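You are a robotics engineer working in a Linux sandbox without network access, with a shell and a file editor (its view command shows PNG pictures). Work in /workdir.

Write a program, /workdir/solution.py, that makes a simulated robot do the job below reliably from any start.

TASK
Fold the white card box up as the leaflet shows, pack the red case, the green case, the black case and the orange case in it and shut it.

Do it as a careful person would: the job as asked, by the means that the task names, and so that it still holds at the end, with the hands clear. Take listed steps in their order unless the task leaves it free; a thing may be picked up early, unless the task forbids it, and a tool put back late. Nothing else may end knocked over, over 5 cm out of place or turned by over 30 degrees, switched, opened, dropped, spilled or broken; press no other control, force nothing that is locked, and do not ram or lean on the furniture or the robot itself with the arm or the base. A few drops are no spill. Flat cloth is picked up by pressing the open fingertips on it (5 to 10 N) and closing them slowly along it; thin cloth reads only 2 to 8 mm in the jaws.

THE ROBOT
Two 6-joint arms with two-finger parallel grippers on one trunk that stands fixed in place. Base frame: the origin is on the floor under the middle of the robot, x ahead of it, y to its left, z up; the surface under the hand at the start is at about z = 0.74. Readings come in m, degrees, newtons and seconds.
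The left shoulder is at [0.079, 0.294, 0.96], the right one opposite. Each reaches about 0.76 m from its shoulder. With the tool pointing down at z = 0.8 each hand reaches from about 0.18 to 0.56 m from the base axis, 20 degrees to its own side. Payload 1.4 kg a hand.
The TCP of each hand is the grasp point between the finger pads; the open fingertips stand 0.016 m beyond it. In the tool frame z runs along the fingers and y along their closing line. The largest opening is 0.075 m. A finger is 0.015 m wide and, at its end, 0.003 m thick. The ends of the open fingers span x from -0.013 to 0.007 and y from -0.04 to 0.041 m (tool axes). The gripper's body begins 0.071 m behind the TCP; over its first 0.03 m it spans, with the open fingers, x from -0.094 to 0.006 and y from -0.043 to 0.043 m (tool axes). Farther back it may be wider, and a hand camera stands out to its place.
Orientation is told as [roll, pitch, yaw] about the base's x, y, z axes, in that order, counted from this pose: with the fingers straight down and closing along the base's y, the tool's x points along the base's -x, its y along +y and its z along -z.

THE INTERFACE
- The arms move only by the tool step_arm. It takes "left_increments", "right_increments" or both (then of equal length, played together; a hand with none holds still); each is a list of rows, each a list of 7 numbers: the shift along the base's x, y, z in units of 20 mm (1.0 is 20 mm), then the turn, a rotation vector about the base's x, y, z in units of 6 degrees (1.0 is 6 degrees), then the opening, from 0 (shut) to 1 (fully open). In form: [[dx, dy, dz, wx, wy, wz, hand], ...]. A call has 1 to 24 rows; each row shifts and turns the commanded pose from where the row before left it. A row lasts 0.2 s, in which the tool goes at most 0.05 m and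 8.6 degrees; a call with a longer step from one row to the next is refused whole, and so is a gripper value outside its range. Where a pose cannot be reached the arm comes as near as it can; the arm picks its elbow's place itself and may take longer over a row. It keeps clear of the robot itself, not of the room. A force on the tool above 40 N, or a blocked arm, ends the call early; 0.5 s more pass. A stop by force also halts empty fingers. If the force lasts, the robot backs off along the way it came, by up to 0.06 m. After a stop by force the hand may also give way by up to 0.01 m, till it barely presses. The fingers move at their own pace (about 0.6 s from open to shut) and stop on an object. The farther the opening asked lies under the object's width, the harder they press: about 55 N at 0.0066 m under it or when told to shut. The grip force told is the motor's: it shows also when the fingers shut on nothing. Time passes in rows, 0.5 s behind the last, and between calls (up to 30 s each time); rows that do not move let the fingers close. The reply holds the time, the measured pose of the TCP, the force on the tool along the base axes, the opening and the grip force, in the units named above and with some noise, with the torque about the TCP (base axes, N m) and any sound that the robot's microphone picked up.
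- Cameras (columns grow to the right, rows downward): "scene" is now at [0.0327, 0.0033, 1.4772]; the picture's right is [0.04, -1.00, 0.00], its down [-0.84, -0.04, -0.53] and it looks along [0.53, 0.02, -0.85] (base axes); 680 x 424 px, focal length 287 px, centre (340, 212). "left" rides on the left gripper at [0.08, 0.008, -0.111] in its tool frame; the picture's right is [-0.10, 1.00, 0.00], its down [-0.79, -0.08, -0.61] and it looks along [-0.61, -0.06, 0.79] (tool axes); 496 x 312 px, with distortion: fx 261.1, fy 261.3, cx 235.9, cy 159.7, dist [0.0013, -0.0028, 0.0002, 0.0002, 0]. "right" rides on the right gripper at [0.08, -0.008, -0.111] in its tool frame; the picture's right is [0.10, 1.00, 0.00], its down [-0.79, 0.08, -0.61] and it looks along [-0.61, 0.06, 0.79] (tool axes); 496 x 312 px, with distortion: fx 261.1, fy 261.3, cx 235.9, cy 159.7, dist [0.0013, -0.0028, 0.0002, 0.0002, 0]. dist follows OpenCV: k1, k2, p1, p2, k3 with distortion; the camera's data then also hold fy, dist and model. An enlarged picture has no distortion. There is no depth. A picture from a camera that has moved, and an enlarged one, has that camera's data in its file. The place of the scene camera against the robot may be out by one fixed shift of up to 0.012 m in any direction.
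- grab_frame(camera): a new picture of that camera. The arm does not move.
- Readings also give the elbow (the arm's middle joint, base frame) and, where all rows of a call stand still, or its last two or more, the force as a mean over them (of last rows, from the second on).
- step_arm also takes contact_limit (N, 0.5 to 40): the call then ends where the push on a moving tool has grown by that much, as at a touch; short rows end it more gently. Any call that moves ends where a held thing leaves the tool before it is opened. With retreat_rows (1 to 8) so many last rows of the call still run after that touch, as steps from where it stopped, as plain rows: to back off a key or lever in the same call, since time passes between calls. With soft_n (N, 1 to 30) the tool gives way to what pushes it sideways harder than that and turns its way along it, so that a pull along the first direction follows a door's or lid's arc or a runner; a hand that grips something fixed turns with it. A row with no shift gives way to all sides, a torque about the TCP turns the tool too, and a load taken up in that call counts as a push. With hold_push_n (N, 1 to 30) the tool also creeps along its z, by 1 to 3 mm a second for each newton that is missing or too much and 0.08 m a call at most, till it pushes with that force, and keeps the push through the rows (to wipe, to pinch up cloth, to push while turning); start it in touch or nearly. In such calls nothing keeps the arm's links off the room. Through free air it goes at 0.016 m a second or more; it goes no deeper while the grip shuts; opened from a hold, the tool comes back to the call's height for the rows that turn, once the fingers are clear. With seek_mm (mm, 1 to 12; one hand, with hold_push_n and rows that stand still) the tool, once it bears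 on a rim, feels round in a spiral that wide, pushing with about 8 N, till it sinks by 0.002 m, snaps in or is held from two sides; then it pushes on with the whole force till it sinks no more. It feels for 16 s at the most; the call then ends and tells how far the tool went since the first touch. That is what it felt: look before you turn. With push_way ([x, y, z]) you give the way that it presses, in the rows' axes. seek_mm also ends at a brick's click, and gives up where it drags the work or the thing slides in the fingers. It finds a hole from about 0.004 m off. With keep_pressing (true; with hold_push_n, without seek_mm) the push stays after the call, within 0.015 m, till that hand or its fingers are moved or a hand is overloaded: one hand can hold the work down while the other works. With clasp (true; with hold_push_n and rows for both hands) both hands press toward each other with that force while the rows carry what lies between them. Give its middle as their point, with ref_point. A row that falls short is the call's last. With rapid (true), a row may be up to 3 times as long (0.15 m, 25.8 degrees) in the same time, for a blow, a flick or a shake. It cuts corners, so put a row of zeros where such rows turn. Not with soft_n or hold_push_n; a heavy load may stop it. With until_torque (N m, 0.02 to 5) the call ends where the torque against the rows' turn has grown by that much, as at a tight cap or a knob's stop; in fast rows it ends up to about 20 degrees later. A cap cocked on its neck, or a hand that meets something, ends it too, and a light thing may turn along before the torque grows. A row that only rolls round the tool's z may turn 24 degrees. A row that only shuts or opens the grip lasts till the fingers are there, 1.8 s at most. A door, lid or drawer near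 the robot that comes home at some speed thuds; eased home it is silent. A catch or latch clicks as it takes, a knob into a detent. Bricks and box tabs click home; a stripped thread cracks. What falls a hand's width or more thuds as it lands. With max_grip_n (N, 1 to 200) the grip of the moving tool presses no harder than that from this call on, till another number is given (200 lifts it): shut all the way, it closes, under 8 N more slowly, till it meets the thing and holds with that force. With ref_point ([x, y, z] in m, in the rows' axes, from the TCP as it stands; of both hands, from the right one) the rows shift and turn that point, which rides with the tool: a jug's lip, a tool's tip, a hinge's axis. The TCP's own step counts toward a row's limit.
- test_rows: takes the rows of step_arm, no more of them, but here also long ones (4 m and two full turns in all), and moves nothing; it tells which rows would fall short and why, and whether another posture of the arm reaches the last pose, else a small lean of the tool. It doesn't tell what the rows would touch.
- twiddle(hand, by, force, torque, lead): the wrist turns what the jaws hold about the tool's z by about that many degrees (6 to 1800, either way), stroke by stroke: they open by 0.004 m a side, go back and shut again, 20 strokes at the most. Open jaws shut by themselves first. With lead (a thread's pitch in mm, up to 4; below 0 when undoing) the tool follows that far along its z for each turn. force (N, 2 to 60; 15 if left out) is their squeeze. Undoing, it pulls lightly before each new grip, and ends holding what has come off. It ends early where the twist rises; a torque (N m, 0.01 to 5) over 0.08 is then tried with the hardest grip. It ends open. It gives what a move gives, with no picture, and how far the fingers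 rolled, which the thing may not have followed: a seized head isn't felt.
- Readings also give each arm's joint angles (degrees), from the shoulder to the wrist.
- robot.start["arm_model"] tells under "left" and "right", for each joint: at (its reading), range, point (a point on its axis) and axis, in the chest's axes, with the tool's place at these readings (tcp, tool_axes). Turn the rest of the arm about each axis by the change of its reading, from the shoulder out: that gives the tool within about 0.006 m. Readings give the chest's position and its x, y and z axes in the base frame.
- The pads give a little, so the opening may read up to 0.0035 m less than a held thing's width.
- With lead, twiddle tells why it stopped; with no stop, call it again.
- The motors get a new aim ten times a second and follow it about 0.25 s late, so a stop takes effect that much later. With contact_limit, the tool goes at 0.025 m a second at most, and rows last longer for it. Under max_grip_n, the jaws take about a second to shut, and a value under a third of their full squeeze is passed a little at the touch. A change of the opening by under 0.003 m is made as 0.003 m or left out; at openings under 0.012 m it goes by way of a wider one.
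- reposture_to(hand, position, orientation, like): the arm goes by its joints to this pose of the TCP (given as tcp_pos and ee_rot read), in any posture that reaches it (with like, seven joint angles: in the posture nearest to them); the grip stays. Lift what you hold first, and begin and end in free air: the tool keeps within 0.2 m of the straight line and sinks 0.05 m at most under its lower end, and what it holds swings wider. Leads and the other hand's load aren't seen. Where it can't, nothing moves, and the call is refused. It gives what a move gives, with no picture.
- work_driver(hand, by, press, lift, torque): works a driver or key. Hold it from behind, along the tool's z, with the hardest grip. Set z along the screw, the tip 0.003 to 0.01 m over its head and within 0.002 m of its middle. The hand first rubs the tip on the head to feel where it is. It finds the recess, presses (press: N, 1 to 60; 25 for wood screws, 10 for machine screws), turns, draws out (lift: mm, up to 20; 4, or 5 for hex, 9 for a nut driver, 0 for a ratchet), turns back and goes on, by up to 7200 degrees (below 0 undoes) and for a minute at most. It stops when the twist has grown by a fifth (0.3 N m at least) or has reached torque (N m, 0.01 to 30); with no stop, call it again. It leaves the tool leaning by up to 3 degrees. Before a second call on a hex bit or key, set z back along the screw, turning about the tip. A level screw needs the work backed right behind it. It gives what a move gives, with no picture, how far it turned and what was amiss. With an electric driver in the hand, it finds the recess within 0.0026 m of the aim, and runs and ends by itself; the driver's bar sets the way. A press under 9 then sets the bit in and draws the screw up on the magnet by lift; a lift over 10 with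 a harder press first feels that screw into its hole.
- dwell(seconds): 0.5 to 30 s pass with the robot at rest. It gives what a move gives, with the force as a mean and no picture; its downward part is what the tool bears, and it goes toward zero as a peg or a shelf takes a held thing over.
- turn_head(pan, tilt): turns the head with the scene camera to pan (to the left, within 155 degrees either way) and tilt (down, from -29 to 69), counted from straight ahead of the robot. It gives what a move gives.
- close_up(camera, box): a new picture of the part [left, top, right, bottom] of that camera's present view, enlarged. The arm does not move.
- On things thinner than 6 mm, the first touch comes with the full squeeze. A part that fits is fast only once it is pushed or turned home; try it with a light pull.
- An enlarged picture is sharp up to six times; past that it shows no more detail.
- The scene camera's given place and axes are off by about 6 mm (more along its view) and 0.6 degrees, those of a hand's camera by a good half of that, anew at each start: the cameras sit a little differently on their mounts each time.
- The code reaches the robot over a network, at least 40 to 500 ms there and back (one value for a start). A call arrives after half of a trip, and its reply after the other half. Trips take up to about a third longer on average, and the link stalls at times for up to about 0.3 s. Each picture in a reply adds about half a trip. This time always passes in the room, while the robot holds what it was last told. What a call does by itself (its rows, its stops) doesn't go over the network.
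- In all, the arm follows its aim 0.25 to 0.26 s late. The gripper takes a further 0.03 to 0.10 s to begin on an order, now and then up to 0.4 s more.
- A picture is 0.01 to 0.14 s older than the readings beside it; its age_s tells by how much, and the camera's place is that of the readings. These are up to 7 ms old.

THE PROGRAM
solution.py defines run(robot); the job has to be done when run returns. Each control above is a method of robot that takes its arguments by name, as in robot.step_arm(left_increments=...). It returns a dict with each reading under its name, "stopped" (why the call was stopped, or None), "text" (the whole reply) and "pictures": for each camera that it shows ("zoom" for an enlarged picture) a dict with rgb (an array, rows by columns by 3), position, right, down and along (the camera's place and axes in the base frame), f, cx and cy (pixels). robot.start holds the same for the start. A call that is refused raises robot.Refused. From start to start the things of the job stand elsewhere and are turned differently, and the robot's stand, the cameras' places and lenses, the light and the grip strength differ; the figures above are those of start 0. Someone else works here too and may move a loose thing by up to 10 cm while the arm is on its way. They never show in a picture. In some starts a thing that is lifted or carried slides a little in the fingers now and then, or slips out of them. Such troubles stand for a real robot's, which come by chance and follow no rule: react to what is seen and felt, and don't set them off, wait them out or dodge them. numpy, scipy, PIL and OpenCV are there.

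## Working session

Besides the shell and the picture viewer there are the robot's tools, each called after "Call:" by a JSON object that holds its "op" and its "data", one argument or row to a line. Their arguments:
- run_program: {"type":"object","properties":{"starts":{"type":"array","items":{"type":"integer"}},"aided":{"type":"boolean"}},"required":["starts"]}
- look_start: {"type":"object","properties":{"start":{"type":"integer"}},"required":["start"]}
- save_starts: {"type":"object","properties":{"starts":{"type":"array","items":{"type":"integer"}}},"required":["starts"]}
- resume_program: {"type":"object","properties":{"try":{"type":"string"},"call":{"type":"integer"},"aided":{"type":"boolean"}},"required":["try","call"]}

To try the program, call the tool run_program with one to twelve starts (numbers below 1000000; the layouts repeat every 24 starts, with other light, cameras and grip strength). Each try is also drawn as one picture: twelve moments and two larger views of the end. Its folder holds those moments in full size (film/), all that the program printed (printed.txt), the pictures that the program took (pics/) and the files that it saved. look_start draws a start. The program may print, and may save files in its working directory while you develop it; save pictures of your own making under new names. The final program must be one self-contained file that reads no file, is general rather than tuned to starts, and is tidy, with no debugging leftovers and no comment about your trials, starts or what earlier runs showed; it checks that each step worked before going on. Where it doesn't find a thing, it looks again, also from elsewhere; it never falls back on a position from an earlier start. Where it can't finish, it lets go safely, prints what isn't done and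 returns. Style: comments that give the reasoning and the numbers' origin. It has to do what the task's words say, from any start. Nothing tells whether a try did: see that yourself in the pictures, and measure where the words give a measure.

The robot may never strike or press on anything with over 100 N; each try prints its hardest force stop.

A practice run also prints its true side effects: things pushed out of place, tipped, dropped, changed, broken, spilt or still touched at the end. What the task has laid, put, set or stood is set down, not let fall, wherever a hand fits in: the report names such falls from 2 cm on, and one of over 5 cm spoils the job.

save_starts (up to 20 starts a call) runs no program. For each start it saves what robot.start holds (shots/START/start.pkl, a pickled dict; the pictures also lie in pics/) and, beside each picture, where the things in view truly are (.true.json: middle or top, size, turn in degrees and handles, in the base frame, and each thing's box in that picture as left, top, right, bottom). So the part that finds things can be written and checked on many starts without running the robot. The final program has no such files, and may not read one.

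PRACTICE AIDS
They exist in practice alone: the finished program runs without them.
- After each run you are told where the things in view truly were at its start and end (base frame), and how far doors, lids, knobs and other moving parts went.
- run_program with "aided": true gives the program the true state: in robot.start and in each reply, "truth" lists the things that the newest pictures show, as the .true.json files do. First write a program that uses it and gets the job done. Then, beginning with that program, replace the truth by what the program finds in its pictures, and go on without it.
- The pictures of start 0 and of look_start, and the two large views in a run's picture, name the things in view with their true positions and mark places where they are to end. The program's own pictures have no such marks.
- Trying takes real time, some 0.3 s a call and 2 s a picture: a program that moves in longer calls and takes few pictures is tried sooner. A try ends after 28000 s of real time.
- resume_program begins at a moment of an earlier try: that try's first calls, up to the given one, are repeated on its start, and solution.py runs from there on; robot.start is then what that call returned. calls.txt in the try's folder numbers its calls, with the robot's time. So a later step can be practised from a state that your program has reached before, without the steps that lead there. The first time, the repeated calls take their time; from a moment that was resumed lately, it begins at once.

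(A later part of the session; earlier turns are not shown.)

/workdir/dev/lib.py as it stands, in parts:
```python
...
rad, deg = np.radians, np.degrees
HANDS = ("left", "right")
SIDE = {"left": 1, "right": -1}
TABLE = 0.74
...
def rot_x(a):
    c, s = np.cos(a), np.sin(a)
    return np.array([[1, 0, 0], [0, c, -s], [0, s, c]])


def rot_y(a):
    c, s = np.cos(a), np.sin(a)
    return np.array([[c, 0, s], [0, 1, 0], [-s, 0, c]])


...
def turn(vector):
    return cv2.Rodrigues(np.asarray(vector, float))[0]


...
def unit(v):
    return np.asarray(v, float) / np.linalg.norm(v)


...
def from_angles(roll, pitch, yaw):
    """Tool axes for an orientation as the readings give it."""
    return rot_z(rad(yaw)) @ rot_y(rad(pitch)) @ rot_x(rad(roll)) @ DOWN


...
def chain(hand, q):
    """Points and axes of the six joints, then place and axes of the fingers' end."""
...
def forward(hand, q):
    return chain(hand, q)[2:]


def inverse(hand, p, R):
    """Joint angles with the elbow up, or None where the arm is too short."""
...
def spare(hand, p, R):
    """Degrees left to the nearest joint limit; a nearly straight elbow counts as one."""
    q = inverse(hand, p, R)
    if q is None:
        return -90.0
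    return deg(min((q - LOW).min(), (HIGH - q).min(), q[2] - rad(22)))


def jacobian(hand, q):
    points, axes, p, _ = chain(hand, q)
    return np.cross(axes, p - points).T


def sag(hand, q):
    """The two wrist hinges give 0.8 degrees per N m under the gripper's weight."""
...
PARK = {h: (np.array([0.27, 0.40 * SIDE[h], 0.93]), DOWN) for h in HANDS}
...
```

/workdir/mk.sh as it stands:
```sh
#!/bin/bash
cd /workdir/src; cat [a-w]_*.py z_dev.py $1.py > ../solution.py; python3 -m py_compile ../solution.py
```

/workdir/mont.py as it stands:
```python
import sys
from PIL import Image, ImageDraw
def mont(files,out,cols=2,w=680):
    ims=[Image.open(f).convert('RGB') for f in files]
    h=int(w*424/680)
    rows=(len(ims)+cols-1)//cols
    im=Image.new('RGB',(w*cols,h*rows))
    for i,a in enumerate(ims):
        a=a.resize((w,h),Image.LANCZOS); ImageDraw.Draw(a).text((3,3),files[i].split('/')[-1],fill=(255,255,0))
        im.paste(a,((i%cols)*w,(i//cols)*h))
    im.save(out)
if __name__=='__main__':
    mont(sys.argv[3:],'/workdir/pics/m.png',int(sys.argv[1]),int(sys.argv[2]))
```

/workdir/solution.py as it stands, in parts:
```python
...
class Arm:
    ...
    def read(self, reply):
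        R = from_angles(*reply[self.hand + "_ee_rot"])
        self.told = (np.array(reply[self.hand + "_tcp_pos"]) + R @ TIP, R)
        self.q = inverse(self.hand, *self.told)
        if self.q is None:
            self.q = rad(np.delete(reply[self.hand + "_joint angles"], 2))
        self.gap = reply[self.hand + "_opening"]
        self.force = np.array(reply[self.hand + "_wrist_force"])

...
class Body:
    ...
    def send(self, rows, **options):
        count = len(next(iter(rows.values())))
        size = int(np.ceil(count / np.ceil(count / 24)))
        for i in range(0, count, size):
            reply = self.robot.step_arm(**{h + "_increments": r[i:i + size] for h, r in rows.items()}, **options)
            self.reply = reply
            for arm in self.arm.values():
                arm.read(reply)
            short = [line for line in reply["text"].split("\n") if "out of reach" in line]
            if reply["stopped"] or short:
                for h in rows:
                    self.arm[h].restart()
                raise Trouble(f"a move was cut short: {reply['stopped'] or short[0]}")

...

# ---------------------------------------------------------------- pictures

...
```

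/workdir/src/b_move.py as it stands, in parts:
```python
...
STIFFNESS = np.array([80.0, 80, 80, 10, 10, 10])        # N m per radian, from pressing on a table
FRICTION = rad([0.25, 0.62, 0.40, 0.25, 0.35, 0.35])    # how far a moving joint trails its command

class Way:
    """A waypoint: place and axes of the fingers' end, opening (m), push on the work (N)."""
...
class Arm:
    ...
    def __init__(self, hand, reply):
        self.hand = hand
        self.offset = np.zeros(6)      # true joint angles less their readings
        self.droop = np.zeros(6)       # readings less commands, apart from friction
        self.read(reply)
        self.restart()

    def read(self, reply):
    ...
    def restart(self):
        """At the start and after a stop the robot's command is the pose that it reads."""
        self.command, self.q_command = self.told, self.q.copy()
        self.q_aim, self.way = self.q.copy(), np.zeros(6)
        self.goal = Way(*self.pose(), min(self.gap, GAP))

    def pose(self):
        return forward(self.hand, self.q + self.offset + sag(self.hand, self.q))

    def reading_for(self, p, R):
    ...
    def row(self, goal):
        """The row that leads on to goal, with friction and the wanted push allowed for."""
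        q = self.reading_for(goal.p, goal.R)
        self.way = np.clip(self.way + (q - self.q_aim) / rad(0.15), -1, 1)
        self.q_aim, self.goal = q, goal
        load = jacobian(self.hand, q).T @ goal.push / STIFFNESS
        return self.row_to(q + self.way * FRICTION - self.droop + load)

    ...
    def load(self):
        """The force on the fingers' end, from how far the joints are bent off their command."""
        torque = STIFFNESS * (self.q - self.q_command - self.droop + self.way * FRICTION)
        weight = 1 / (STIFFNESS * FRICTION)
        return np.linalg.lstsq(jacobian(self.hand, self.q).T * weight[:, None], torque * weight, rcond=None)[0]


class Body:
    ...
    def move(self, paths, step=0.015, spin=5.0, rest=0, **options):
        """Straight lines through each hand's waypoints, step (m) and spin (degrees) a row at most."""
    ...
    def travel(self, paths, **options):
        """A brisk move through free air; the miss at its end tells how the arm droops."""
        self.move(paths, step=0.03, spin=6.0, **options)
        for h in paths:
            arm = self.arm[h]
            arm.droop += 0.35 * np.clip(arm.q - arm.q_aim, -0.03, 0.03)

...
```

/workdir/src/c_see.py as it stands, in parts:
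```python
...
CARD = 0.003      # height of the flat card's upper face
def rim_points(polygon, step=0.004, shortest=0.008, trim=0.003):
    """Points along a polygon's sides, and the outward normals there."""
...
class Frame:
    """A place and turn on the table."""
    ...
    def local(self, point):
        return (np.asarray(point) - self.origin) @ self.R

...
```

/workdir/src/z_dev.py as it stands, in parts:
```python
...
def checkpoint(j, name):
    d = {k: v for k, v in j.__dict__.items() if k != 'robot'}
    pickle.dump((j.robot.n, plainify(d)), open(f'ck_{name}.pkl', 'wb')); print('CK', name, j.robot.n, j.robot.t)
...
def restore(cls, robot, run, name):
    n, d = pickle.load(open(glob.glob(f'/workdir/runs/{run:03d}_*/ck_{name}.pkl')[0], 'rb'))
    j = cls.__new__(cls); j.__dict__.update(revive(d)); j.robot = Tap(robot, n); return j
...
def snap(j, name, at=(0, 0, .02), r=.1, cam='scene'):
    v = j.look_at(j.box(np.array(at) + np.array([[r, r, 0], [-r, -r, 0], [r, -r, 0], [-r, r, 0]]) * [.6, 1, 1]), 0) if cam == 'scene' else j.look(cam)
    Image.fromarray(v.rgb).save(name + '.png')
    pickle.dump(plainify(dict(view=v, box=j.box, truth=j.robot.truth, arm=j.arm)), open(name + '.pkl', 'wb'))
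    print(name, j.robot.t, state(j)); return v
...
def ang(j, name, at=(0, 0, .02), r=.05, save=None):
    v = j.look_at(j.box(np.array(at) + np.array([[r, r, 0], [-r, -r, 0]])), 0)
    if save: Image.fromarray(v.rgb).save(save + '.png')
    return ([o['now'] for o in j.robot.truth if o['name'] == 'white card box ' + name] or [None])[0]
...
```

Call:
{"op": "resume_program", "data": {
  "try": "009_start11",
  "call": 35,
  "aided": true
}}

```text
start 11: the program ran to its end; ended at 68 s after 19 calls; force stops 0; side effects: none; picture: runs/024_start11/film.png
truly, at the start (base frame, m): white card box middle [0.408, -0.022, 0.741], turned -95.0 degrees; red case middle [0.374, 0.252, 0.749], turned 41.0 degrees; white card box inside top [0.41, -0.022, 0.743], turned -95.0 degrees; green case middle [0.328, 0.166, 0.749], turned -9.0 degrees; black case middle [0.371, -0.205, 0.749], turned 134.0 degrees; orange case middle [0.516, -0.233, 0.749], turned -113.0 degrees; white card box left front ear middle [0.332, 0.093, 0.741], turned to -0.0 degrees (shut 90.0, open 0.0); white card box left side middle [0.417, 0.086, 0.741], turned to 0.0 degrees (shut 90.0, open 0.0); white card box wall top middle [0.3, -0.013, 0.741], turned to -0.0 degrees (shut 90.0, open 0.0); white card box right front ear middle [0.315, -0.123, 0.741], turned to -0.0 degrees (shut 90.0, open 0.0); white card box front wall middle [0.325, -0.015, 0.741], turned to -0.0 degrees (shut 90.0, open 0.0); white card box inner wall middle [0.276, -0.011, 0.741], turned to 0.0 degrees (shut 90.0, open 0.0); white card box right side middle [0.4, -0.13, 0.741], turned to 0.0 degrees (shut 90.0, open 0.0); white card box left back ear middle [0.499, 0.079, 0.741], turned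 to 0.0 degrees (shut 90.0, open 0.0); slim brass core middle [0.34, -0.33, 0.751], turned -90.0 degrees; white card box back wall middle [0.491, -0.028, 0.741], turned to -0.0 degrees (shut 90.0, open 0.0)
truly, at the end (base frame, m): white card box middle [0.379, -0.048, 0.742], turned -86.0 degrees; white card box inside top [0.38, -0.047, 0.743], turned -86.0 degrees; black case middle [0.371, -0.205, 0.749], turned 134.0 degrees; orange case middle [0.516, -0.233, 0.749], turned -113.0 degrees; white card box front wall middle [0.296, -0.053, 0.742], turned to 0.0 degrees (shut 90.0, open 0.0); white card box left side middle [0.371, 0.06, 0.742], turned to 0.0 degrees (shut 90.0, open 0.0); white card box wall top middle [0.271, -0.055, 0.742], turned to -0.1 degrees (shut 90.0, open 0.0); white card box left front ear middle [0.286, 0.054, 0.742], turned to 0.0 degrees (shut 90.0, open 0.0); white card box inner wall middle [0.246, -0.057, 0.742], turned to -0.0 degrees (shut 90.0, open 0.0); white card box back wall middle [0.462, -0.042, 0.742], turned to -0.0 degrees (shut 90.0, open 0.0); white card box left back ear middle [0.454, 0.066, 0.742], turned to -0.0 degrees (shut 90.0, open 0.0); white card box right side middle [0.386, -0.155, 0.742], turned to 0.0 degrees (shut 90.0, open 0.0); white card box right front ear middle [0.301, -0.161, 0.742], turned to 0.0 degrees (shut 90.0, open 0.0); white card box right back ear middle [0.469, -0.149, 0.742], turned to -0.0 degrees (shut 90.0, open 0.0); white card box lid middle [0.54, -0.036, 0.742], turned to 0.0 degrees (shut 90.0, open 0.0); stout brass core middle [0.34, -0.39, 0.751], turned -90.0 degrees
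truly, parts that move: white card box left front ear turns from 90 (shut) to 0 (open) degrees: -0 at the start, -0 to -0 on the way, 0 at the end; white card box left side turns from 90 (shut) to 0 (open) degrees: 0 at the start, 0 to 0 on the way, 0 at the end; white card box wall top turns from 90 (shut) to 0 (open) degrees: -0 at the start, -0.1 to -0 on the way, -0.1 at the end; white card box right front ear turns from 90 (shut) to 0 (open) degrees: -0 at the start, -0 to -0 on the way, 0 at the end; white card box front wall turns from 90 (shut) to 0 (open) degrees: -0 at the start, -0 to -0 on the way, 0 at the end; white card box inner wall turns from 90 (shut) to 0 (open) degrees: 0 at the start, 0 to 0 on the way, -0 at the end; white card box right side turns from 90 (shut) to 0 (open) degrees: 0 at the start, 0 to 0 on the way, 0 at the end; white card box left back ear turns from 90 (shut) to 0 (open) degrees: 0 at the start, 0 to 0 on the way, -0 at the end
down 53.2 [([0.408, -0.022, 0.741], -5.0)]     l: [-23.95  46.32   5.41] miss[-1.51 -0.68  1.11] load[-0.48 -0.09  2.7 ] gap50.0
slide 55.3 [([0.408, -0.022, 0.742], -4.0)]     l: [-26.82  45.82   6.21] miss[ 4.62 -1.18  4.91] load[0.92 0.03 3.32] gap49.7
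yaw-20 57.4 [([0.408, -0.022, 0.742], -5.0)]     l: [-20.99  44.17   5.55] miss[ -7.51 -10.75   4.26] load[-2.73 -1.53  4.87] gap50.0
yaw+20 59.9 [([0.405, -0.023, 0.742], 5.0)]     l: [-42.22  40.25   4.76] miss[3.4  6.84 3.47] load[0.51 1.13 2.83] gap50.0
yaw0 61.9 [([0.406, -0.022, 0.742], 3.0)]     l: [-34.71  38.07   3.17] miss[-3.26 -8.93  1.88] load[-1.56 -1.26  3.72] gap50.0
u-30 63.8 [([0.392, -0.019, 0.742], 3.0)]     l: [-51.86  39.13   4.75] miss[ 9.59 -7.87  3.45] load[ 0.81 -0.71  1.97] gap50.0
v-47 66.3 [([0.38, -0.042, 0.742], 3.0)]     l: [-61.23  10.97   4.24] miss[ 0.22 10.97  2.95] load[0.17 1.52 2.47] gap50.0
up 68.2 [([0.379, -0.048, 0.742], 4.0)]     l: [-61.43   1.69  29.06] miss[ 0.02  1.69 -2.23] load[0.08 0.29 0.28] gap50.0
```

```bash
cd /workdir; ./mk.sh x0; cp solution.py dev/lib.py; cat > dev/t2.py <<'EOF'
import sys; sys.path.insert(0,'/workdir/dev')
from lib import *
# max x reachable by left hand for closing line along x, tilt outward t, lean to own side l
for y in (0.0,0.1,0.18):
  for yaw in (-90,90,0):
    out=[]
    for t in (-20,0,8,20,30):
        row=[]
        for l in (0,20):
            R=rot_y(rad(t))@rot_x(rad(-l))@from_angles(0,0,yaw)
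            xs=[x for x in np.arange(.15,.7,.005) if spare('left',np.array([x,y,.745]),R)>3]
            row.append('%.2f-%.2f'%(xs[0],xs[-1]) if xs else '---------')
        out.append(f't{t}:'+'/'.join(row))
    print(y,yaw,*out)
EOF
python3 dev/t2.py
```

```text
0.0 -90 t-20:0.15-0.55/0.15-0.62 t0:0.15-0.47/0.15-0.53 t8:0.15-0.43/0.15-0.49 t20:0.15-0.37/0.15-0.44 t30:0.15-0.32/0.15-0.40
0.0 90 t-20:---------/0.51-0.64 t0:---------/0.51-0.57 t8:---------/0.49-0.54 t20:---------/0.45-0.49 t30:---------/0.41-0.45
0.0 0 t-20:0.15-0.55/0.15-0.59 t0:0.15-0.45/0.15-0.50 t8:0.15-0.42/0.15-0.47 t20:0.15-0.37/0.15-0.42 t30:0.15-0.32/0.15-0.39
0.1 -90 t-20:0.15-0.62/0.15-0.66 t0:0.15-0.53/0.15-0.57 t8:0.15-0.50/0.15-0.53 t20:0.15-0.44/0.15-0.48 t30:0.15-0.38/0.15-0.43
0.1 90 t-20:0.44-0.66/0.31-0.67 t0:0.40-0.57/0.28-0.59 t8:0.37-0.53/0.26-0.56 t20:0.32-0.47/0.23-0.51 t30:0.26-0.41/0.19-0.46
0.1 0 t-20:0.15-0.60/0.15-0.62 t0:0.15-0.51/0.15-0.54 t8:0.15-0.47/0.15-0.50 t20:0.15-0.42/0.15-0.46 t30:0.15-0.37/0.15-0.41
0.18 -90 t-20:0.15-0.65/0.24-0.68 t0:0.15-0.57/0.15-0.59 t8:0.15-0.53/0.15-0.55 t20:0.15-0.47/0.15-0.49 t30:0.15-0.41/0.15-0.44
0.18 90 t-20:0.28-0.68/0.26-0.67 t0:0.23-0.59/0.18-0.59 t8:0.20-0.55/0.15-0.56 t20:0.15-0.49/0.15-0.51 t30:0.15-0.43/0.15-0.46
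0.18 0 t-20:0.15-0.62/0.22-0.63 t0:0.15-0.53/0.15-0.55 t8:0.15-0.50/0.15-0.51 t20:0.15-0.44/0.15-0.46 t30:0.15-0.39/0.15-0.41
```

```bash
cd /workdir; python3 - <<'EOF'
s=open('src/b_move.py').read()
s=s.replace('''FRICTION = rad''','''GIVE = rad([0, 0, 0, 0.8, 0.8, 0.8])                    # per N m: what the wrist gives unread
FRICTION = rad''')
s=s.replace('''        self.read(reply)
        self.restart()
''','''        self.read(reply)
        self.restart()
''')
s=s.replace('''        return forward(self.hand, self.q + self.offset + sag(self.hand, self.q))
''','''        return forward(self.hand, self.q + self.offset + sag(self.hand, self.q) + GIVE * self.torque())

    def torque(self):
        return STIFFNESS * (self.q - self.q_command - self.droop + self.way * FRICTION)
''')
s=s.replace('''        load = jacobian(self.hand, q).T @ goal.push / STIFFNESS
''','''        load = jacobian(self.hand, q).T @ goal.push * (1 / STIFFNESS + GIVE)
''')
s=s.replace('''        torque = STIFFNESS * (self.q - self.q_command - self.droop + self.way * FRICTION)
        weight = 1 / (STIFFNESS * FRICTION)
        return np.linalg.lstsq(jacobian(self.hand, self.q).T * weight[:, None], torque * weight, rcond=None)[0]''','''        weight = 1 / (STIFFNESS * FRICTION)
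        return np.linalg.lstsq(jacobian(self.hand, self.q).T * weight[:, None], self.torque() * weight, rcond=None)[0]''')
open('src/b_move.py','w').write(s)
EOF
cat > src/e_model.py <<'EOF'


# ---------------------------------------------------------------- the box's panels
# Each panel: parent, middle of its crease, the way it extends from there, and its outline when
# flat (mm). The creases lie in the middle of the card's thickness.

def mirrored(half):
    return half + [(u, -v) for u, v in half[::-1]]


def box_panels():
    panels = {
        "floor": (None, (0, 0), (1, 0), mirrored([(-61.5, 86.5), (61.5, 86.5)])),
        "front wall": ("floor", (-61.5, 0), (-1, 0), mirrored([(-104.5, 87), (-61.5, 87)])),
        "wall top": ("front wall", (-104.5, 0), (-1, 0), mirrored([(-111.5, 84), (-104.5, 84)])),
        "inner wall": ("wall top", (-111.5, 0), (-1, 0), mirrored([(-151.5, 80.8), (-111.5, 84)])),
        "back wall": ("floor", (61.5, 0), (1, 0), mirrored([(61.5, 86.5), (104.5, 86.5)])),
        "lid": ("back wall", (104.5, 0), (1, 0), mirrored([(104.5, 82.5), (216.5, 82.5)])),
        "flap": ("lid", (216.5, 0), (1, 0), mirrored([(216.5, 77.3), (251.3, 65)]))}
    for name, s in SIDE.items():
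        for part, (parent, crease, out, outline) in {
            "side": ("floor", (0, 86.5), (0, 1), [(-58.5, 86.5), (-58.5, 129.5), (58.5, 129.5), (58.5, 86.5)]),
            "front ear": (name + " side", (-58.5, 108.7), (-1, 0),
                          [(-58.5, 90), (-113, 90), (-113, 117.8), (-93.3, 127.5), (-58.5, 127.5)]),
            "back ear": (name + " side", (58.5, 108.7), (1, 0),
                         [(58.5, 127.5), (89, 127.5), (108.8, 117.6), (108.8, 90), (58.5, 90)]),
            "wing": ("lid", (173, 82.5), (0, 1), [(111.5, 82.5), (116.5, 95.2), (125, 103), (135.5, 109.8),
                                                  (149, 116.6), (197, 116.6), (210.3, 82.5)])}.items():
            flip = np.array([1, s])
            panels[f"{name} {part}"] = (parent, crease * flip, out * flip, outline * flip)
    return {name: (parent, np.r_[crease, 1.5] / 1000, np.r_[out, 0.0], np.c_[outline, np.full(len(outline), 1.5)] / 1000)
            for name, (parent, crease, out, outline) in panels.items()}


PANELS = box_panels()


def folding(name, angles):
    """Turn and shift that take a panel from the flat blank to its place at these crease angles."""
    parent, crease, out, _ = PANELS[name]
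    if parent is None:
        return np.eye(3), np.zeros(3)
    R, t = folding(parent, angles)
    bend = turn(np.cross(out, [0, 0, 1.0]) * rad(angles.get(name, 0)))
    return R @ bend, R @ (crease - bend @ crease) + t


def folded(name, points, angles):
    R, t = folding(name, angles)
    return points @ R.T + t


def standing_edges(angles, leave=()):
    """Points along the panels' edges that stand clear of the table, in the box frame."""
    points = np.vstack([folded(name, np.c_[(p := rim_points(outline[:, :2], 0.008, 0.004, 0)[0]), np.full(len(p), CARD / 2)], angles)
                        for name, (_, _, _, outline) in PANELS.items() if name not in leave])
    return points[points[:, 2] > 0.006]
EOF
cat > src/f_plan.py <<'EOF'


# ---------------------------------------------------------------- keeping clear

def balls(hand, way):
    """Balls (centres, radii) that cover the arm at a waypoint, apart from the fingers' ends."""
    q = inverse(hand, way.p, way.R)
    joints = chain(hand, q)[0]
    g = way.gap * 500
    on_tool = np.array([(-45, 0, -112, 50), (-45, 0, -150, 38), (80, 0, -127, 24), (35, 0, -125, 14)] + [
        ball for s in (1, -1) for ball in
        [(-10, s * (g + 3), -25, 16), (-22, s * (g + 8), -55, 28), (-40, s * (g + 8), -95, 32)]]) / 1000
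    links = [joints[a] + t * (joints[a + 1] - joints[a]) for a, ts in ((1, (0.6,)), (2, (0, .2, .4, .6, .8)), (3, (0, .5, 1)))
             for t in ts]
    return np.vstack([way.p + on_tool[:, :3] @ way.R.T, links]), np.r_[on_tool[:, 3], np.full(len(links), 0.04)]


def apart(a, b):
    return (np.linalg.norm(a[0][:, None] - b[0], axis=2) - a[1][:, None] - b[1]).min()


def finger_room(way, points):
    """About how far the nearest of these points is from the hand."""
    if len(points) == 0:
        return 1.0
    x, y, z = ((points - way.p) @ way.R).T
    y, back = abs(y) - way.gap / 2, -z
    thickness = np.interp(back, [0, 0.028, 0.08], [0.002, 0.007, 0.025])
    finger = np.max([z, x - 0.007, (-0.005 - back - x) * 0.7, -0.09 - x, y - thickness, -y], axis=0)
    body = np.max([0.085 - back, x - 0.01, -0.096 - x, y - 0.04], axis=0)
    camera = np.linalg.norm(np.c_[x - 0.08, y + way.gap / 2, z + 0.127], axis=1) - 0.026
    return min(finger.min(), body.min(), camera.min())


def room(hand, way, points=()):
    """The least margin (m) to joint limits, the robot's own plate, the table and these points."""
    joints = spare(hand, way.p, way.R) - 2
    if joints < 0:
        return -1.0
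    centres, radii = balls(hand, way)
    plate = np.hypot(np.maximum(centres[:, 0] - 0.155, 0), np.maximum(centres[:, 2] - 0.895, 0)) - radii
    table = (centres[:, 2] - radii)[:4] - TABLE - 0.025
    return min(joints * 0.002, plate.min(), table.min(), finger_room(way, points))


def tool_at(point, R, gap=0.0, finger=0, push=(0, 0, 0)):
    """The waypoint that puts the lowest corner of a fingertip (0: of both, shut) at a point."""
    corner = np.array([-0.006 * np.clip(R[2, 0] / 0.1, -1, 1), finger * gap / 2, 0])
    return Way(point - R @ corner, R, gap, push)


def other(hand):
    return HANDS[hand == "left"]


class Hands(Eyes):
    """Moves from place to place, and the hold on the box."""

    angles = {}

    def obstacles(self, leave=()):
        return self.box(standing_edges(self.angles, leave))

    def safe_height(self):
        return max(TABLE + 0.06, self.obstacles()[:, 2].max(initial=0) + 0.035)

    def swing(self, hand, a, b):
        """Waypoints from a to b with the joints turning evenly."""
        qa, qb = inverse(hand, a.p, a.R), inverse(hand, b.p, b.R)
        count = int(deg(abs(qb - qa).max()) / 5) + 1
        ways = []
        for t in np.arange(1, count + 1) / count:
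            p, R = forward(hand, qa + t * (qb - qa))
            p[2] = max(p[2], a.p[2] + t * (b.p[2] - a.p[2]))
            ways.append(Way(p, R, a.gap + t * (b.gap - a.gap)))
        return ways

    def raised(self, hand, way):
        """The same pose, higher than the box; drawn in toward the shoulder if the arm is too short."""
        p = np.r_[way.p[:2], max(way.p[2], self.safe_height())]
        for _ in range(20):
            if spare(hand, p, way.R) > 1:
                break
            p = p + 0.005 * unit([0.06 - p[0], 0.3 * SIDE[hand] - p[1], 0])
        return Way(p, way.R, way.gap)

    def fly(self, hand, way):
        """Up, across and down to a waypoint, clear of the box and the other arm."""
        now = self.arm[hand].goal
        first, last = self.raised(hand, now), self.raised(hand, way)
        there = balls(other(hand), self.arm[other(hand)].goal)
        aside = Way(*PARK[hand], way.gap)
        routes = [self.swing(hand, first, last), self.swing(hand, first, aside) + self.swing(hand, aside, last)]
        margins = [min(min(apart(balls(hand, w), there), room(hand, w) + 0.002) for w in route[:-1] or route) for route in routes]
        route = routes[margins[0] < 0 and margins[1] > margins[0]]
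        self.travel({hand: [first] + route + [Way(way.p, way.R, way.gap)]})

    def park(self, hands=HANDS):
        """Both hands out of the head camera's way."""
        paths = {}
        for h in hands:
            first = self.raised(h, self.arm[h].goal)
            if np.linalg.norm(first.p - PARK[h][0]) > 0.01:
                paths[h] = [first] + self.swing(h, first, Way(*PARK[h], first.gap))
        if paths:
            self.travel(paths)

    def plan_hold(self, hand, spots, work):
        """The pose for pressing on one of these spots that keeps farthest from the other hand's work."""
        points = self.obstacles()
        busy = [np.concatenate(part) for part in zip(*[balls(other(hand), w) for w in work])]
        best = (-1, None)
        for rank, spot in enumerate(spots):
            for yaw in range(-120, 121, 30):
                for roll in (-35, -20, 0, 20, 35):
                    for pitch in (-25, -12, 0, 15):
                        way = tool_at(self.box(*spot, CARD), from_angles(roll, pitch, yaw))
                        margin = min(room(hand, way, points), 0.015)
                        if margin + 0.003 > best[0]:
                            gap = apart(balls(hand, way), busy)
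                            score = min(margin, gap) + 0.05 * min(gap, 0.05) - 2e-5 * np.hypot(roll, pitch) - 0.001 * rank
                            best = max(best, (score, way), key=lambda pair: pair[0])
        return best

    def hold(self, hand, way, force):
        """Press the box on the table with the shut fingers."""
        self.fly(hand, Way(way.p + [0, 0, 0.012], way.R, 0.0))
        self.move({hand: [way, Way(push=(0, 0, -force))]}, step=0.005)

    def let_go(self, hand):
        self.move({hand: [Way(), Way(self.arm[hand].goal.p + [0, 0, 0.01])]})
EOF
cat > src/g_fold.py <<'EOF'


# ---------------------------------------------------------------- folding a panel up from the table

class Crease:
    """Waypoints for one finger's inner face at a crease, in the upright plane across it."""

    def __init__(self, box, name, hand, flip, lean, tilt, along=0.0):
        _, middle, out, outline = PANELS[name]
        self.name, self.hand, self.flip, self.lean, self.tilt, self.along = name, hand, flip, lean, tilt, along
        self.site = Frame(*box(middle)[:2], box.yaw + np.arctan2(out[1], out[0]))
        self.length = 0.090 if name == "front wall" else ((outline - middle) @ out).max()
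        self.torque = 1.15 * np.ptp(outline @ np.cross([0, 0, 1], out))
        self.table = 0.0

    def at(self, r, z, push=(0, 0), tilt=None, gap=0.045):
        R = rot_y(rad(self.tilt if tilt is None else tilt)) @ rot_x(rad(-self.flip * self.lean)) @ from_angles(0, 0, -90 * self.flip)
        return tool_at(self.site(r, self.along, z + self.table), self.site.R @ R, gap, self.flip, self.site.R @ [push[0], 0, push[1]])

    def finger(self, arm):
        """Where the working fingertip is: outward from the crease, and above the table."""
        p, R = arm.pose()
        r, _, z = self.site.local(2 * p - tool_at(p, R, arm.goal.gap, self.flip).p)
        return r, z - self.table

    def on_edge(self, angle, press):
        """The fingertip's corner bears on the cut edge and drags it up by friction."""
        c, s = np.cos(rad(angle)), np.sin(rad(angle))
        lift = 1.1 * self.torque / self.length * min(1, 0.5 + angle / 20)
        return self.at(self.length * c, self.length * s, (-press * c - lift * s, -press * s + lift * c), 9)

    def under(self, angle, effort=1.0):
        """The finger's face carries the edge; from where the two are parallel its tip pushes the panel."""
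        a, face = rad(angle), rad(93 - self.tilt)
        way = min(a, face), max(a, face)
        edge = self.length * np.array([np.cos(a), np.sin(a)]) + CARD / 2 * np.array([np.sin(a), 1 - np.cos(a)])
        depth = min(0.013, edge[1] / np.sin(way[1]))
        lever = self.length * max(np.cos(face - a), 0.45) if a < face else self.length - depth
        push = effort * self.torque * (1 - angle / 500) / lever * np.array([-np.sin(way[1]), np.cos(way[1])])
        return self.at(*(edge - depth * np.array([np.cos(way[1]), np.sin(way[1])])), push)

    def outline(self, top):
        return [self.at(self.length + 0.012, 0, tilt=9), self.on_edge(35, 0), self.at(self.length + 0.01, 0)] + [
            self.under(a) for a in np.linspace(30, top, 4)]


class Folder(Hands):
    def plan_fold(self, name, spots, top=140, alongs=(0.0,)):
        """Choose hand and poses for a fold, and the other hand's hold."""
        points, options = self.obstacles([name] + [n for n in PANELS if PANELS[n][0] == name]), []
        for hand in HANDS:
            for flip in (1, -1):
                for lean in (0, 12, 24, -12, -24):
                    for tilt in (28, 20, 12):
                        for along in alongs:
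                            crease = Crease(self.box, name, hand, flip, lean, tilt, along)
                            margin = min(min(room(hand, w, points) for w in crease.outline(top)), 0.012)
                            if margin > 0:
                                options.append((margin + 2e-4 * tilt - 1e-4 * abs(lean), crease))
        options.sort(key=lambda option: -option[0])
        best = (-1, None, None)
        for hand in HANDS:
            for score, crease in [o for o in options if o[1].hand == hand][:2]:
                margin, hold = self.plan_hold(other(hand), spots, crease.outline(top))
                if margin > 0:
                    best = max(best, (score + margin, crease, hold), key=lambda option: option[0])
        return best

    def pry(self, crease, press, top=36):
        """Bend a flat panel far enough that a gap stays under its edge."""
        hand, length = crease.hand, crease.length
        arm = self.arm[hand]
        self.fly(hand, crease.at(length + 0.010, 0.012, tilt=9))
        self.move({hand: [crease.at(length + 0.010, 0, tilt=9), crease.at(length + 0.010, -0.001, (0, -2), 9)]}, step=0.005)
        crease.table += crease.finger(arm)[1]
        self.move({hand: [crease.at(length, 0, (-1, -2), 9), crease.at(length, 0, (-press, -2), 9)]}, step=0.004)
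        angle = 0
        print('  pry', crease.table * 1000, np.array(crease.finger(arm)) * 1000, arm.load() @ crease.site.R)
        for _ in range(7):
            self.move({hand: [crease.on_edge(angle + d, press) for d in (6, 14)]}, step=0.01)
            r, z = crease.finger(arm)
            print('     ', np.array([r, z]) * 1000, deg(np.arcsin(z / length)), arm.load() @ crease.site.R)
            if np.hypot(r, z) < length - 0.012:
                break
            angle = max(deg(np.arcsin(np.clip(z / length, 0, 1))), angle + 3)
            if angle > top:
                break
        r, z = crease.finger(arm)
        self.move({hand: [crease.at(r, z + 0.012, tilt=9), crease.at(length + 0.012, z + 0.012, tilt=9)]})
        return angle

    def bend(self, crease, top=142):
        """Get under the raised edge, fold the panel as far as it goes and ease it back."""
        hand, length = crease.hand, crease.length
        self.move({hand: [crease.at(length + 0.012, 0.004), crease.at(length + 0.008, -0.001, (0, -1)),
                          crease.at(length, 0, (-2, -1))]}, step=0.006)
        self.move({hand: [crease.under(a) for a in np.arange(15, top, 10)] + [crease.under(top, 1.3)]}, step=0.008, rest=1)
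        print('  bend', np.array(crease.finger(self.arm[hand])) * 1000, self.arm[hand].load() @ crease.site.R)
        self.move({hand: [crease.under(a, 0) for a in np.arange(top - 10, 55, -10)]}, step=0.008)
EOF
cat > src/x1.py <<'EOF'
def run(robot):
    import time
    j = restore(Folder, robot, 9, 'cal')
    j.angles = {}
    for name, spots in (('left side', [(0, -.035), (0, -.01)]), ('right side', [(0, .03), (0, .01)])):
        t = time.time(); score, c, hold = j.plan_fold(name, spots)
        print(name, time.time() - t, score, c.hand, c.flip, c.lean, c.tilt, j.box.local(hold.p), hold.R[:, 2], hold.R[:, 0])
        j.hold(other(c.hand), hold, 15)
        a = j.pry(c, 10); print(a, ang(j, name, PANELS[name][1], save=name[0] + 'a'))
        j.bend(c); print(ang(j, name, PANELS[name][1], save=name[0] + 'b'))
        j.angles[name] = 75
        j.let_go(other(c.hand)); j.park()
    snap(j, 'end', r=.15)
    checkpoint(j, 'sides')
EOF
./mk.sh x1
```

```text
(no output)
```

Call:
{"op": "resume_program", "data": {
  "try": "009_start11",
  "call": 35,
  "aided": true
}}

```text
start 11: the program crashed; ended at 48 s after 0 calls; force stops 0; side effects: none; picture: runs/025_start11/film.png
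truly, at the start (base frame, m): white card box middle [0.408, -0.022, 0.741], turned -95.0 degrees; red case middle [0.374, 0.252, 0.749], turned 41.0 degrees; white card box inside top [0.41, -0.022, 0.743], turned -95.0 degrees; green case middle [0.328, 0.166, 0.749], turned -9.0 degrees; black case middle [0.371, -0.205, 0.749], turned 134.0 degrees; orange case middle [0.516, -0.233, 0.749], turned -113.0 degrees; white card box left front ear middle [0.332, 0.093, 0.741], turned to -0.0 degrees (shut 90.0, open 0.0); white card box left side middle [0.417, 0.086, 0.741], turned to 0.0 degrees (shut 90.0, open 0.0); white card box wall top middle [0.3, -0.013, 0.741], turned to -0.0 degrees (shut 90.0, open 0.0); white card box right front ear middle [0.315, -0.123, 0.741], turned to -0.0 degrees (shut 90.0, open 0.0); white card box front wall middle [0.325, -0.015, 0.741], turned to -0.0 degrees (shut 90.0, open 0.0); white card box inner wall middle [0.276, -0.011, 0.741], turned to 0.0 degrees (shut 90.0, open 0.0); white card box right side middle [0.4, -0.13, 0.741], turned to 0.0 degrees (shut 90.0, open 0.0); white card box left back ear middle [0.499, 0.079, 0.741], turned to 0.0 degrees (shut 90.0, open 0.0); slim brass core middle [0.34, -0.33, 0.751], turned -90.0 degrees; white card box back wall middle [0.491, -0.028, 0.741], turned to -0.0 degrees (shut 90.0, open 0.0)
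truly, at the end (base frame, m): white card box middle [0.408, -0.022, 0.741], turned -95.0 degrees; red case middle [0.374, 0.252, 0.749], turned 41.0 degrees; white card box inside top [0.41, -0.022, 0.743], turned -95.0 degrees; green case middle [0.328, 0.166, 0.749], turned -9.0 degrees; black case middle [0.371, -0.205, 0.749], turned 134.0 degrees; orange case middle [0.516, -0.233, 0.749], turned -113.0 degrees; stout brass core middle [0.34, -0.39, 0.751], turned -90.0 degrees; slim brass core middle [0.34, -0.33, 0.751], turned -90.0 degrees; pressure plate middle [0.325, -0.5, 0.744], turned -90.0 degrees; yellow mould half middle [0.43, -0.36, 0.748], turned -90.0 degrees; mould clamp middle [0.46, -0.5, 0.776], turned -90.0 degrees; thumb nut middle [0.34, -0.615, 0.747], turned -90.0 degrees; brass sprue bush middle [0.52, -0.36, 0.762], turned -90.0 degrees; bush block middle [0.52, -0.36, 0.75], turned -90.0 degrees; thumb nut middle [0.34, -0.68, 0.747], turned -90.0 degrees; white card box right front ear middle [0.315, -0.123, 0.741], turned to -0.0 degrees (shut 90.0, open 0.0)
truly, parts that move: white card box left front ear turns from 90 (shut) to 0 (open) degrees: -0 at the start, -0 to -0 on the way, -0 at the end; white card box left side turns from 90 (shut) to 0 (open) degrees: 0 at the start, 0 to 0 on the way, 0 at the end; white card box wall top turns from 90 (shut) to 0 (open) degrees: -0 at the start, -0 to -0 on the way, -0 at the end; white card box right front ear turns from 90 (shut) to 0 (open) degrees: -0 at the start, -0 to -0 on the way, -0 at the end; white card box front wall turns from 90 (shut) to 0 (open) degrees: -0 at the start, -0 to -0 on the way, -0 at the end; white card box inner wall turns from 90 (shut) to 0 (open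) degrees: 0 at the start, 0 to 0 on the way, 0 at the end; white card box right side turns from 90 (shut) to 0 (open) degrees: 0 at the start, 0 to 0 on the way, 0 at the end; white card box left back ear turns from 90 (shut) to 0 (open) degrees: 0 at the start, 0 to 0 on the way, 0 at the end
Traceback (most recent call last):
  File "solution.py", line 922, in run
    t = time.time(); score, c, hold = j.plan_fold(name, spots)
                                      ~~~~~~~~~~~^^^^^^^^^^^^^
  File "solution.py", line 827, in plan_fold
    margin, hold = self.plan_hold(other(hand), spots, crease.outline(top))
                   ~~~~~~~~~~~~~~^^^^^^^^^^^^^^^^^^^^^^^^^^^^^^^^^^^^^^^^^
  File "solution.py", line 752, in plan_hold
    gap = apart(balls(hand, way), busy)
                ~~~~~^^^^^^^^^^^
  File "solution.py", line 640, in balls
    joints = chain(hand, q)[0]
             ~~~~~^^^^^^^^^
  File "solution.py", line 73, in chain
    R1 = rot_z(-s * q[0])
                    ~^^^
TypeError: 'NoneType' object is not subscriptable
```

```bash
cd /workdir; sed -i 's/if margin + 0.003 > best\[0\]:/if margin > max(best[0] - 0.003, -0.02):/' src/f_plan.py
cat > dev/fake.py <<'EOF'
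"""Runs solution.py against a contact-free kinematic stand-in, to catch coding errors."""
import sys, os, pickle, runpy, numpy as np
os.chdir('/tmp'); sys.path.insert(0,'/workdir')
import solution as S
from scipy.spatial.transform import Rotation
class Fake:
    Refused = RuntimeError
    def __init__(s, start=11):
        s.start = pickle.load(open(f'/workdir/shots/{start}/start.pkl','rb')); s.t=0
        s.st = {h: [np.array(s.start[h+'_tcp_pos']), S.from_angles(*s.start[h+'_ee_rot']), 1.0] for h in S.HANDS}
    def reply(s):
        r = dict(stopped=None, text='', time=s.t, pictures={}, truth=[])
        for h,(p,R,g) in s.st.items():
            r[h+'_tcp_pos']=list(p); r[h+'_ee_rot']=list(Rotation.from_matrix(R@S.DOWN).as_euler('xyz',degrees=True)); r[h+'_opening']=g*.075
            r[h+'_wrist_force']=[0,0,0]; r[h+'_joint angles']=[0]*7; r[h+'_grip_force']=0
        return r
    def step_arm(s, **k):
        for h in S.HANDS:
            rows = k.get(h+'_increments', [])
            assert len(rows)<=24
            for row in rows:
                assert np.linalg.norm(row[:3])*.02<=.05 and np.linalg.norm(row[3:6])*6<=8.6, ('row too long',h,row)
                s.st[h]=[s.st[h][0]+np.array(row[:3])*.02, S.turn(np.radians(row[3:6])*6)@s.st[h][1], row[6]]
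            n=len(rows)
        s.t+=.2*max(len(k.get(h+'_increments',[])) for h in S.HANDS)+.7
        return s.reply()
    def dwell(s, **k): return s.reply()
    def turn_head(s, **k): return s.reply()
    def grab_frame(s, camera): return dict(pictures={camera:s.start['pictures'][camera]}, truth=[])
    def close_up(s, camera, box): return dict(pictures={'zoom':s.start['pictures'][camera]}, truth=[])
f=Fake()
old=S.restore
def restore(cls, robot, run, name):
    j=old(cls,robot,run,name)
    for h in S.HANDS:
        p,R=j.arm[h].command; f.st[h]=[p-R@S.TIP,R,j.arm[h].gap/.075]
    return j
S.restore=restore
S.run(f)
EOF
./mk.sh x1; python3 dev/fake.py 2>&1 | tail -32
```

```text
left side 0.2461087703704834 0.0347 left 1 0 28 [-0.   -0.04  0.  ] [ 0.3   0.17 -0.94] [-0.5   0.87  0.  ]
Traceback (most recent call last):
  File "/workdir/dev/fake.py", line 39, in <module>
    S.run(f)
    ~~~~~^^^
  File "/workdir/solution.py", line 924, in run
    j.hold(other(c.hand), hold, 15)
    ~~~~~~^^^^^^^^^^^^^^^^^^^^^^^^^
  File "/workdir/solution.py", line 759, in hold
    self.fly(hand, Way(way.p + [0, 0, 0.012], way.R, 0.0))
    ~~~~~~~~^^^^^^^^^^^^^^^^^^^^^^^^^^^^^^^^^^^^^^^^^^^^^^
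  File "/workdir/solution.py", line 727, in fly
    route = routes[margins[0] < 0 and margins[1] > margins[0]]
            ~~~~~~^^^^^^^^^^^^^^^^^^^^^^^^^^^^^^^^^^^^^^^^^^^^
TypeError: list indices must be integers or slices, not numpy.bool
```

```bash
cd /workdir; sed -i 's/route = routes\[margins\[0\] < 0 and margins\[1\] > margins\[0\]\]/route = routes[1] if margins[0] < min(0, margins[1]) else routes[0]/' src/f_plan.py; ./mk.sh x1; python3 dev/fake.py 2>&1 | tail -32
```

```text
left side 0.24621057510375977 0.0347 left 1 0 28 [-0.   -0.04  0.  ] [ 0.3   0.17 -0.94] [-0.5   0.87  0.  ]
  pry -9.48795199509156 [-21.52   6.87] [-0.35  0.08 -0.23]
      [-30.25  35.85] 56.475693022056994 [0.43 0.2  1.38]
56.475693022056994 None
  bend [-30.2   12.91] [-0.28  0.   -0.89]
None
right side 0.2463855743408203 0.034052268794030255 right -1 0 28 [0.   0.03 0.  ] [ 0.34 -0.2  -0.92] [-0.85 -0.49 -0.21]
  pry -8.39931869612287 [-20.3    8.99] [-0.34  0.02 -0.17]
      [-28.82  36.29] 57.55864403384276 [ 0.52 -0.05  1.55]
57.55864403384276 None
  bend [-29.81  14.73] [-0.29  0.11 -0.81]
None
end 80.70000000000002  []
CK sides 67 80.70000000000002
```

Call:
{"op": "resume_program", "data": {
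  "try": "009_start11",
  "call": 35,
  "aided": true
}}

```text
start 11: the program ran to its end; ended at 135 s after 38 calls; force stops 0; side effects: none; picture: runs/026_start11/film.png
truly, at the start (base frame, m): white card box middle [0.408, -0.022, 0.741], turned -95.0 degrees; red case middle [0.374, 0.252, 0.749], turned 41.0 degrees; white card box inside top [0.41, -0.022, 0.743], turned -95.0 degrees; green case middle [0.328, 0.166, 0.749], turned -9.0 degrees; black case middle [0.371, -0.205, 0.749], turned 134.0 degrees; orange case middle [0.516, -0.233, 0.749], turned -113.0 degrees; white card box left front ear middle [0.332, 0.093, 0.741], turned to -0.0 degrees (shut 90.0, open 0.0); white card box left side middle [0.417, 0.086, 0.741], turned to 0.0 degrees (shut 90.0, open 0.0); white card box wall top middle [0.3, -0.013, 0.741], turned to -0.0 degrees (shut 90.0, open 0.0); white card box right front ear middle [0.315, -0.123, 0.741], turned to -0.0 degrees (shut 90.0, open 0.0); white card box front wall middle [0.325, -0.015, 0.741], turned to -0.0 degrees (shut 90.0, open 0.0); white card box inner wall middle [0.276, -0.011, 0.741], turned to 0.0 degrees (shut 90.0, open 0.0); white card box right side middle [0.4, -0.13, 0.741], turned to 0.0 degrees (shut 90.0, open 0.0); white card box left back ear middle [0.499, 0.079, 0.741], turned to 0.0 degrees (shut 90.0, open 0.0); slim brass core middle [0.34, -0.33, 0.751], turned -90.0 degrees; white card box back wall middle [0.491, -0.028, 0.741], turned to -0.0 degrees (shut 90.0, open 0.0)
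truly, at the end (base frame, m): white card box middle [0.406, -0.036, 0.742], turned -93.0 degrees; red case middle [0.374, 0.252, 0.749], turned 41.0 degrees; white card box inside top [0.408, -0.036, 0.743], turned -93.0 degrees; green case middle [0.328, 0.166, 0.749], turned -9.0 degrees; black case middle [0.371, -0.205, 0.749], turned 134.0 degrees; orange case middle [0.516, -0.233, 0.749], turned -113.0 degrees; stout brass core middle [0.34, -0.39, 0.751], turned -90.0 degrees; slim brass core middle [0.34, -0.33, 0.751], turned -90.0 degrees; pressure plate middle [0.325, -0.5, 0.744], turned -90.0 degrees; yellow mould half middle [0.43, -0.36, 0.748], turned -90.0 degrees; mould clamp middle [0.46, -0.5, 0.776], turned -90.0 degrees; thumb nut middle [0.34, -0.615, 0.747], turned -90.0 degrees; brass sprue bush middle [0.52, -0.36, 0.762], turned -90.0 degrees; bush block middle [0.52, -0.36, 0.75], turned -90.0 degrees; white card box right front ear middle [0.315, -0.139, 0.742], turned to 0.0 degrees (shut 90.0, open 0.0); thumb nut middle [0.34, -0.68, 0.747], turned -90.0 degrees
truly, parts that move: white card box left front ear turns from 90 (shut) to 0 (open) degrees: -0 at the start, -0.1 to -0 on the way, -0.1 at the end; white card box left side turns from 90 (shut) to 0 (open) degrees: 0 at the start, 0 to 66.5 on the way, 34 at the end; white card box wall top turns from 90 (shut) to 0 (open) degrees: -0 at the start, -0 to -0 on the way, 0 at the end; white card box right front ear turns from 90 (shut) to 0 (open) degrees: -0 at the start, -0 to -0 on the way, 0 at the end; white card box front wall turns from 90 (shut) to 0 (open) degrees: -0 at the start, -0 to -0 on the way, 0 at the end; white card box inner wall turns from 90 (shut) to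 0 (open) degrees: 0 at the start, 0 to 0 on the way, 0 at the end; white card box right side turns from 90 (shut) to 0 (open) degrees: 0 at the start, 0 to 0.1 on the way, -0 at the end; white card box left back ear turns from 90 (shut) to 0 (open) degrees: 0 at the start, -0.1 to 0 on the way, -0.1 at the end
left side 0.2340545654296875 0.0347 left 1 0 28 [-0.   -0.04  0.  ] [ 0.3   0.17 -0.94] [-0.5   0.87  0.  ]
  pry -2.072332235436125 [42.17  0.96] [10.35  0.47  2.35]
      [42.2   7.45] 9.979466893828608 [10.55  0.18 -2.06]
      [41.41  9.29] 12.474721632789066 [10.35  0.02 -1.38]
      [41.13 11.37] 15.334998034830186 [10.52  0.13 -0.19]
      [40.93 11.64] 15.702078792639254 [10.37  0.03 -0.49]
      [40.55 11.71] 15.807284478562867 [10.08 -0.11 -0.78]
      [39.7  15.32] 20.87893449664163 [10.5   0.12  1.54]
      [39.84 14.44] 19.624525609410842 [10.02 -0.15  0.1 ]
27.979466893828608 3.1
  bend [2.51 6.85] [ 5.69 -0.55  0.73]
50.5
right side 0.21909475326538086 0.034052268794030255 right -1 0 28 [0.   0.03 0.  ] [ 0.34 -0.2  -0.92] [-0.85 -0.49 -0.21]
  pry 1.4327598994873236 [-15.13   8.69] [ 0.52 -0.19  0.09]
      [-24.    27.65] 40.01727637758931 [ 0.36 -0.13  0.25]
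40.01727637758931 -0.0
  bend [-27.7   16.24] [ 0.24 -0.15  0.19]
-0.0
end 134.3 rfe=0 rs=-0 lfe=-0 rbe=0 ls=34 [([0.406, -0.036, 0.742], -3.0, 0)]
CK sides 73 134.3
```

```bash
cd /workdir; python3 mont.py 2 680 runs/026_start11/end.png runs/022_start11/r175.png
```

```text
(no output)
```

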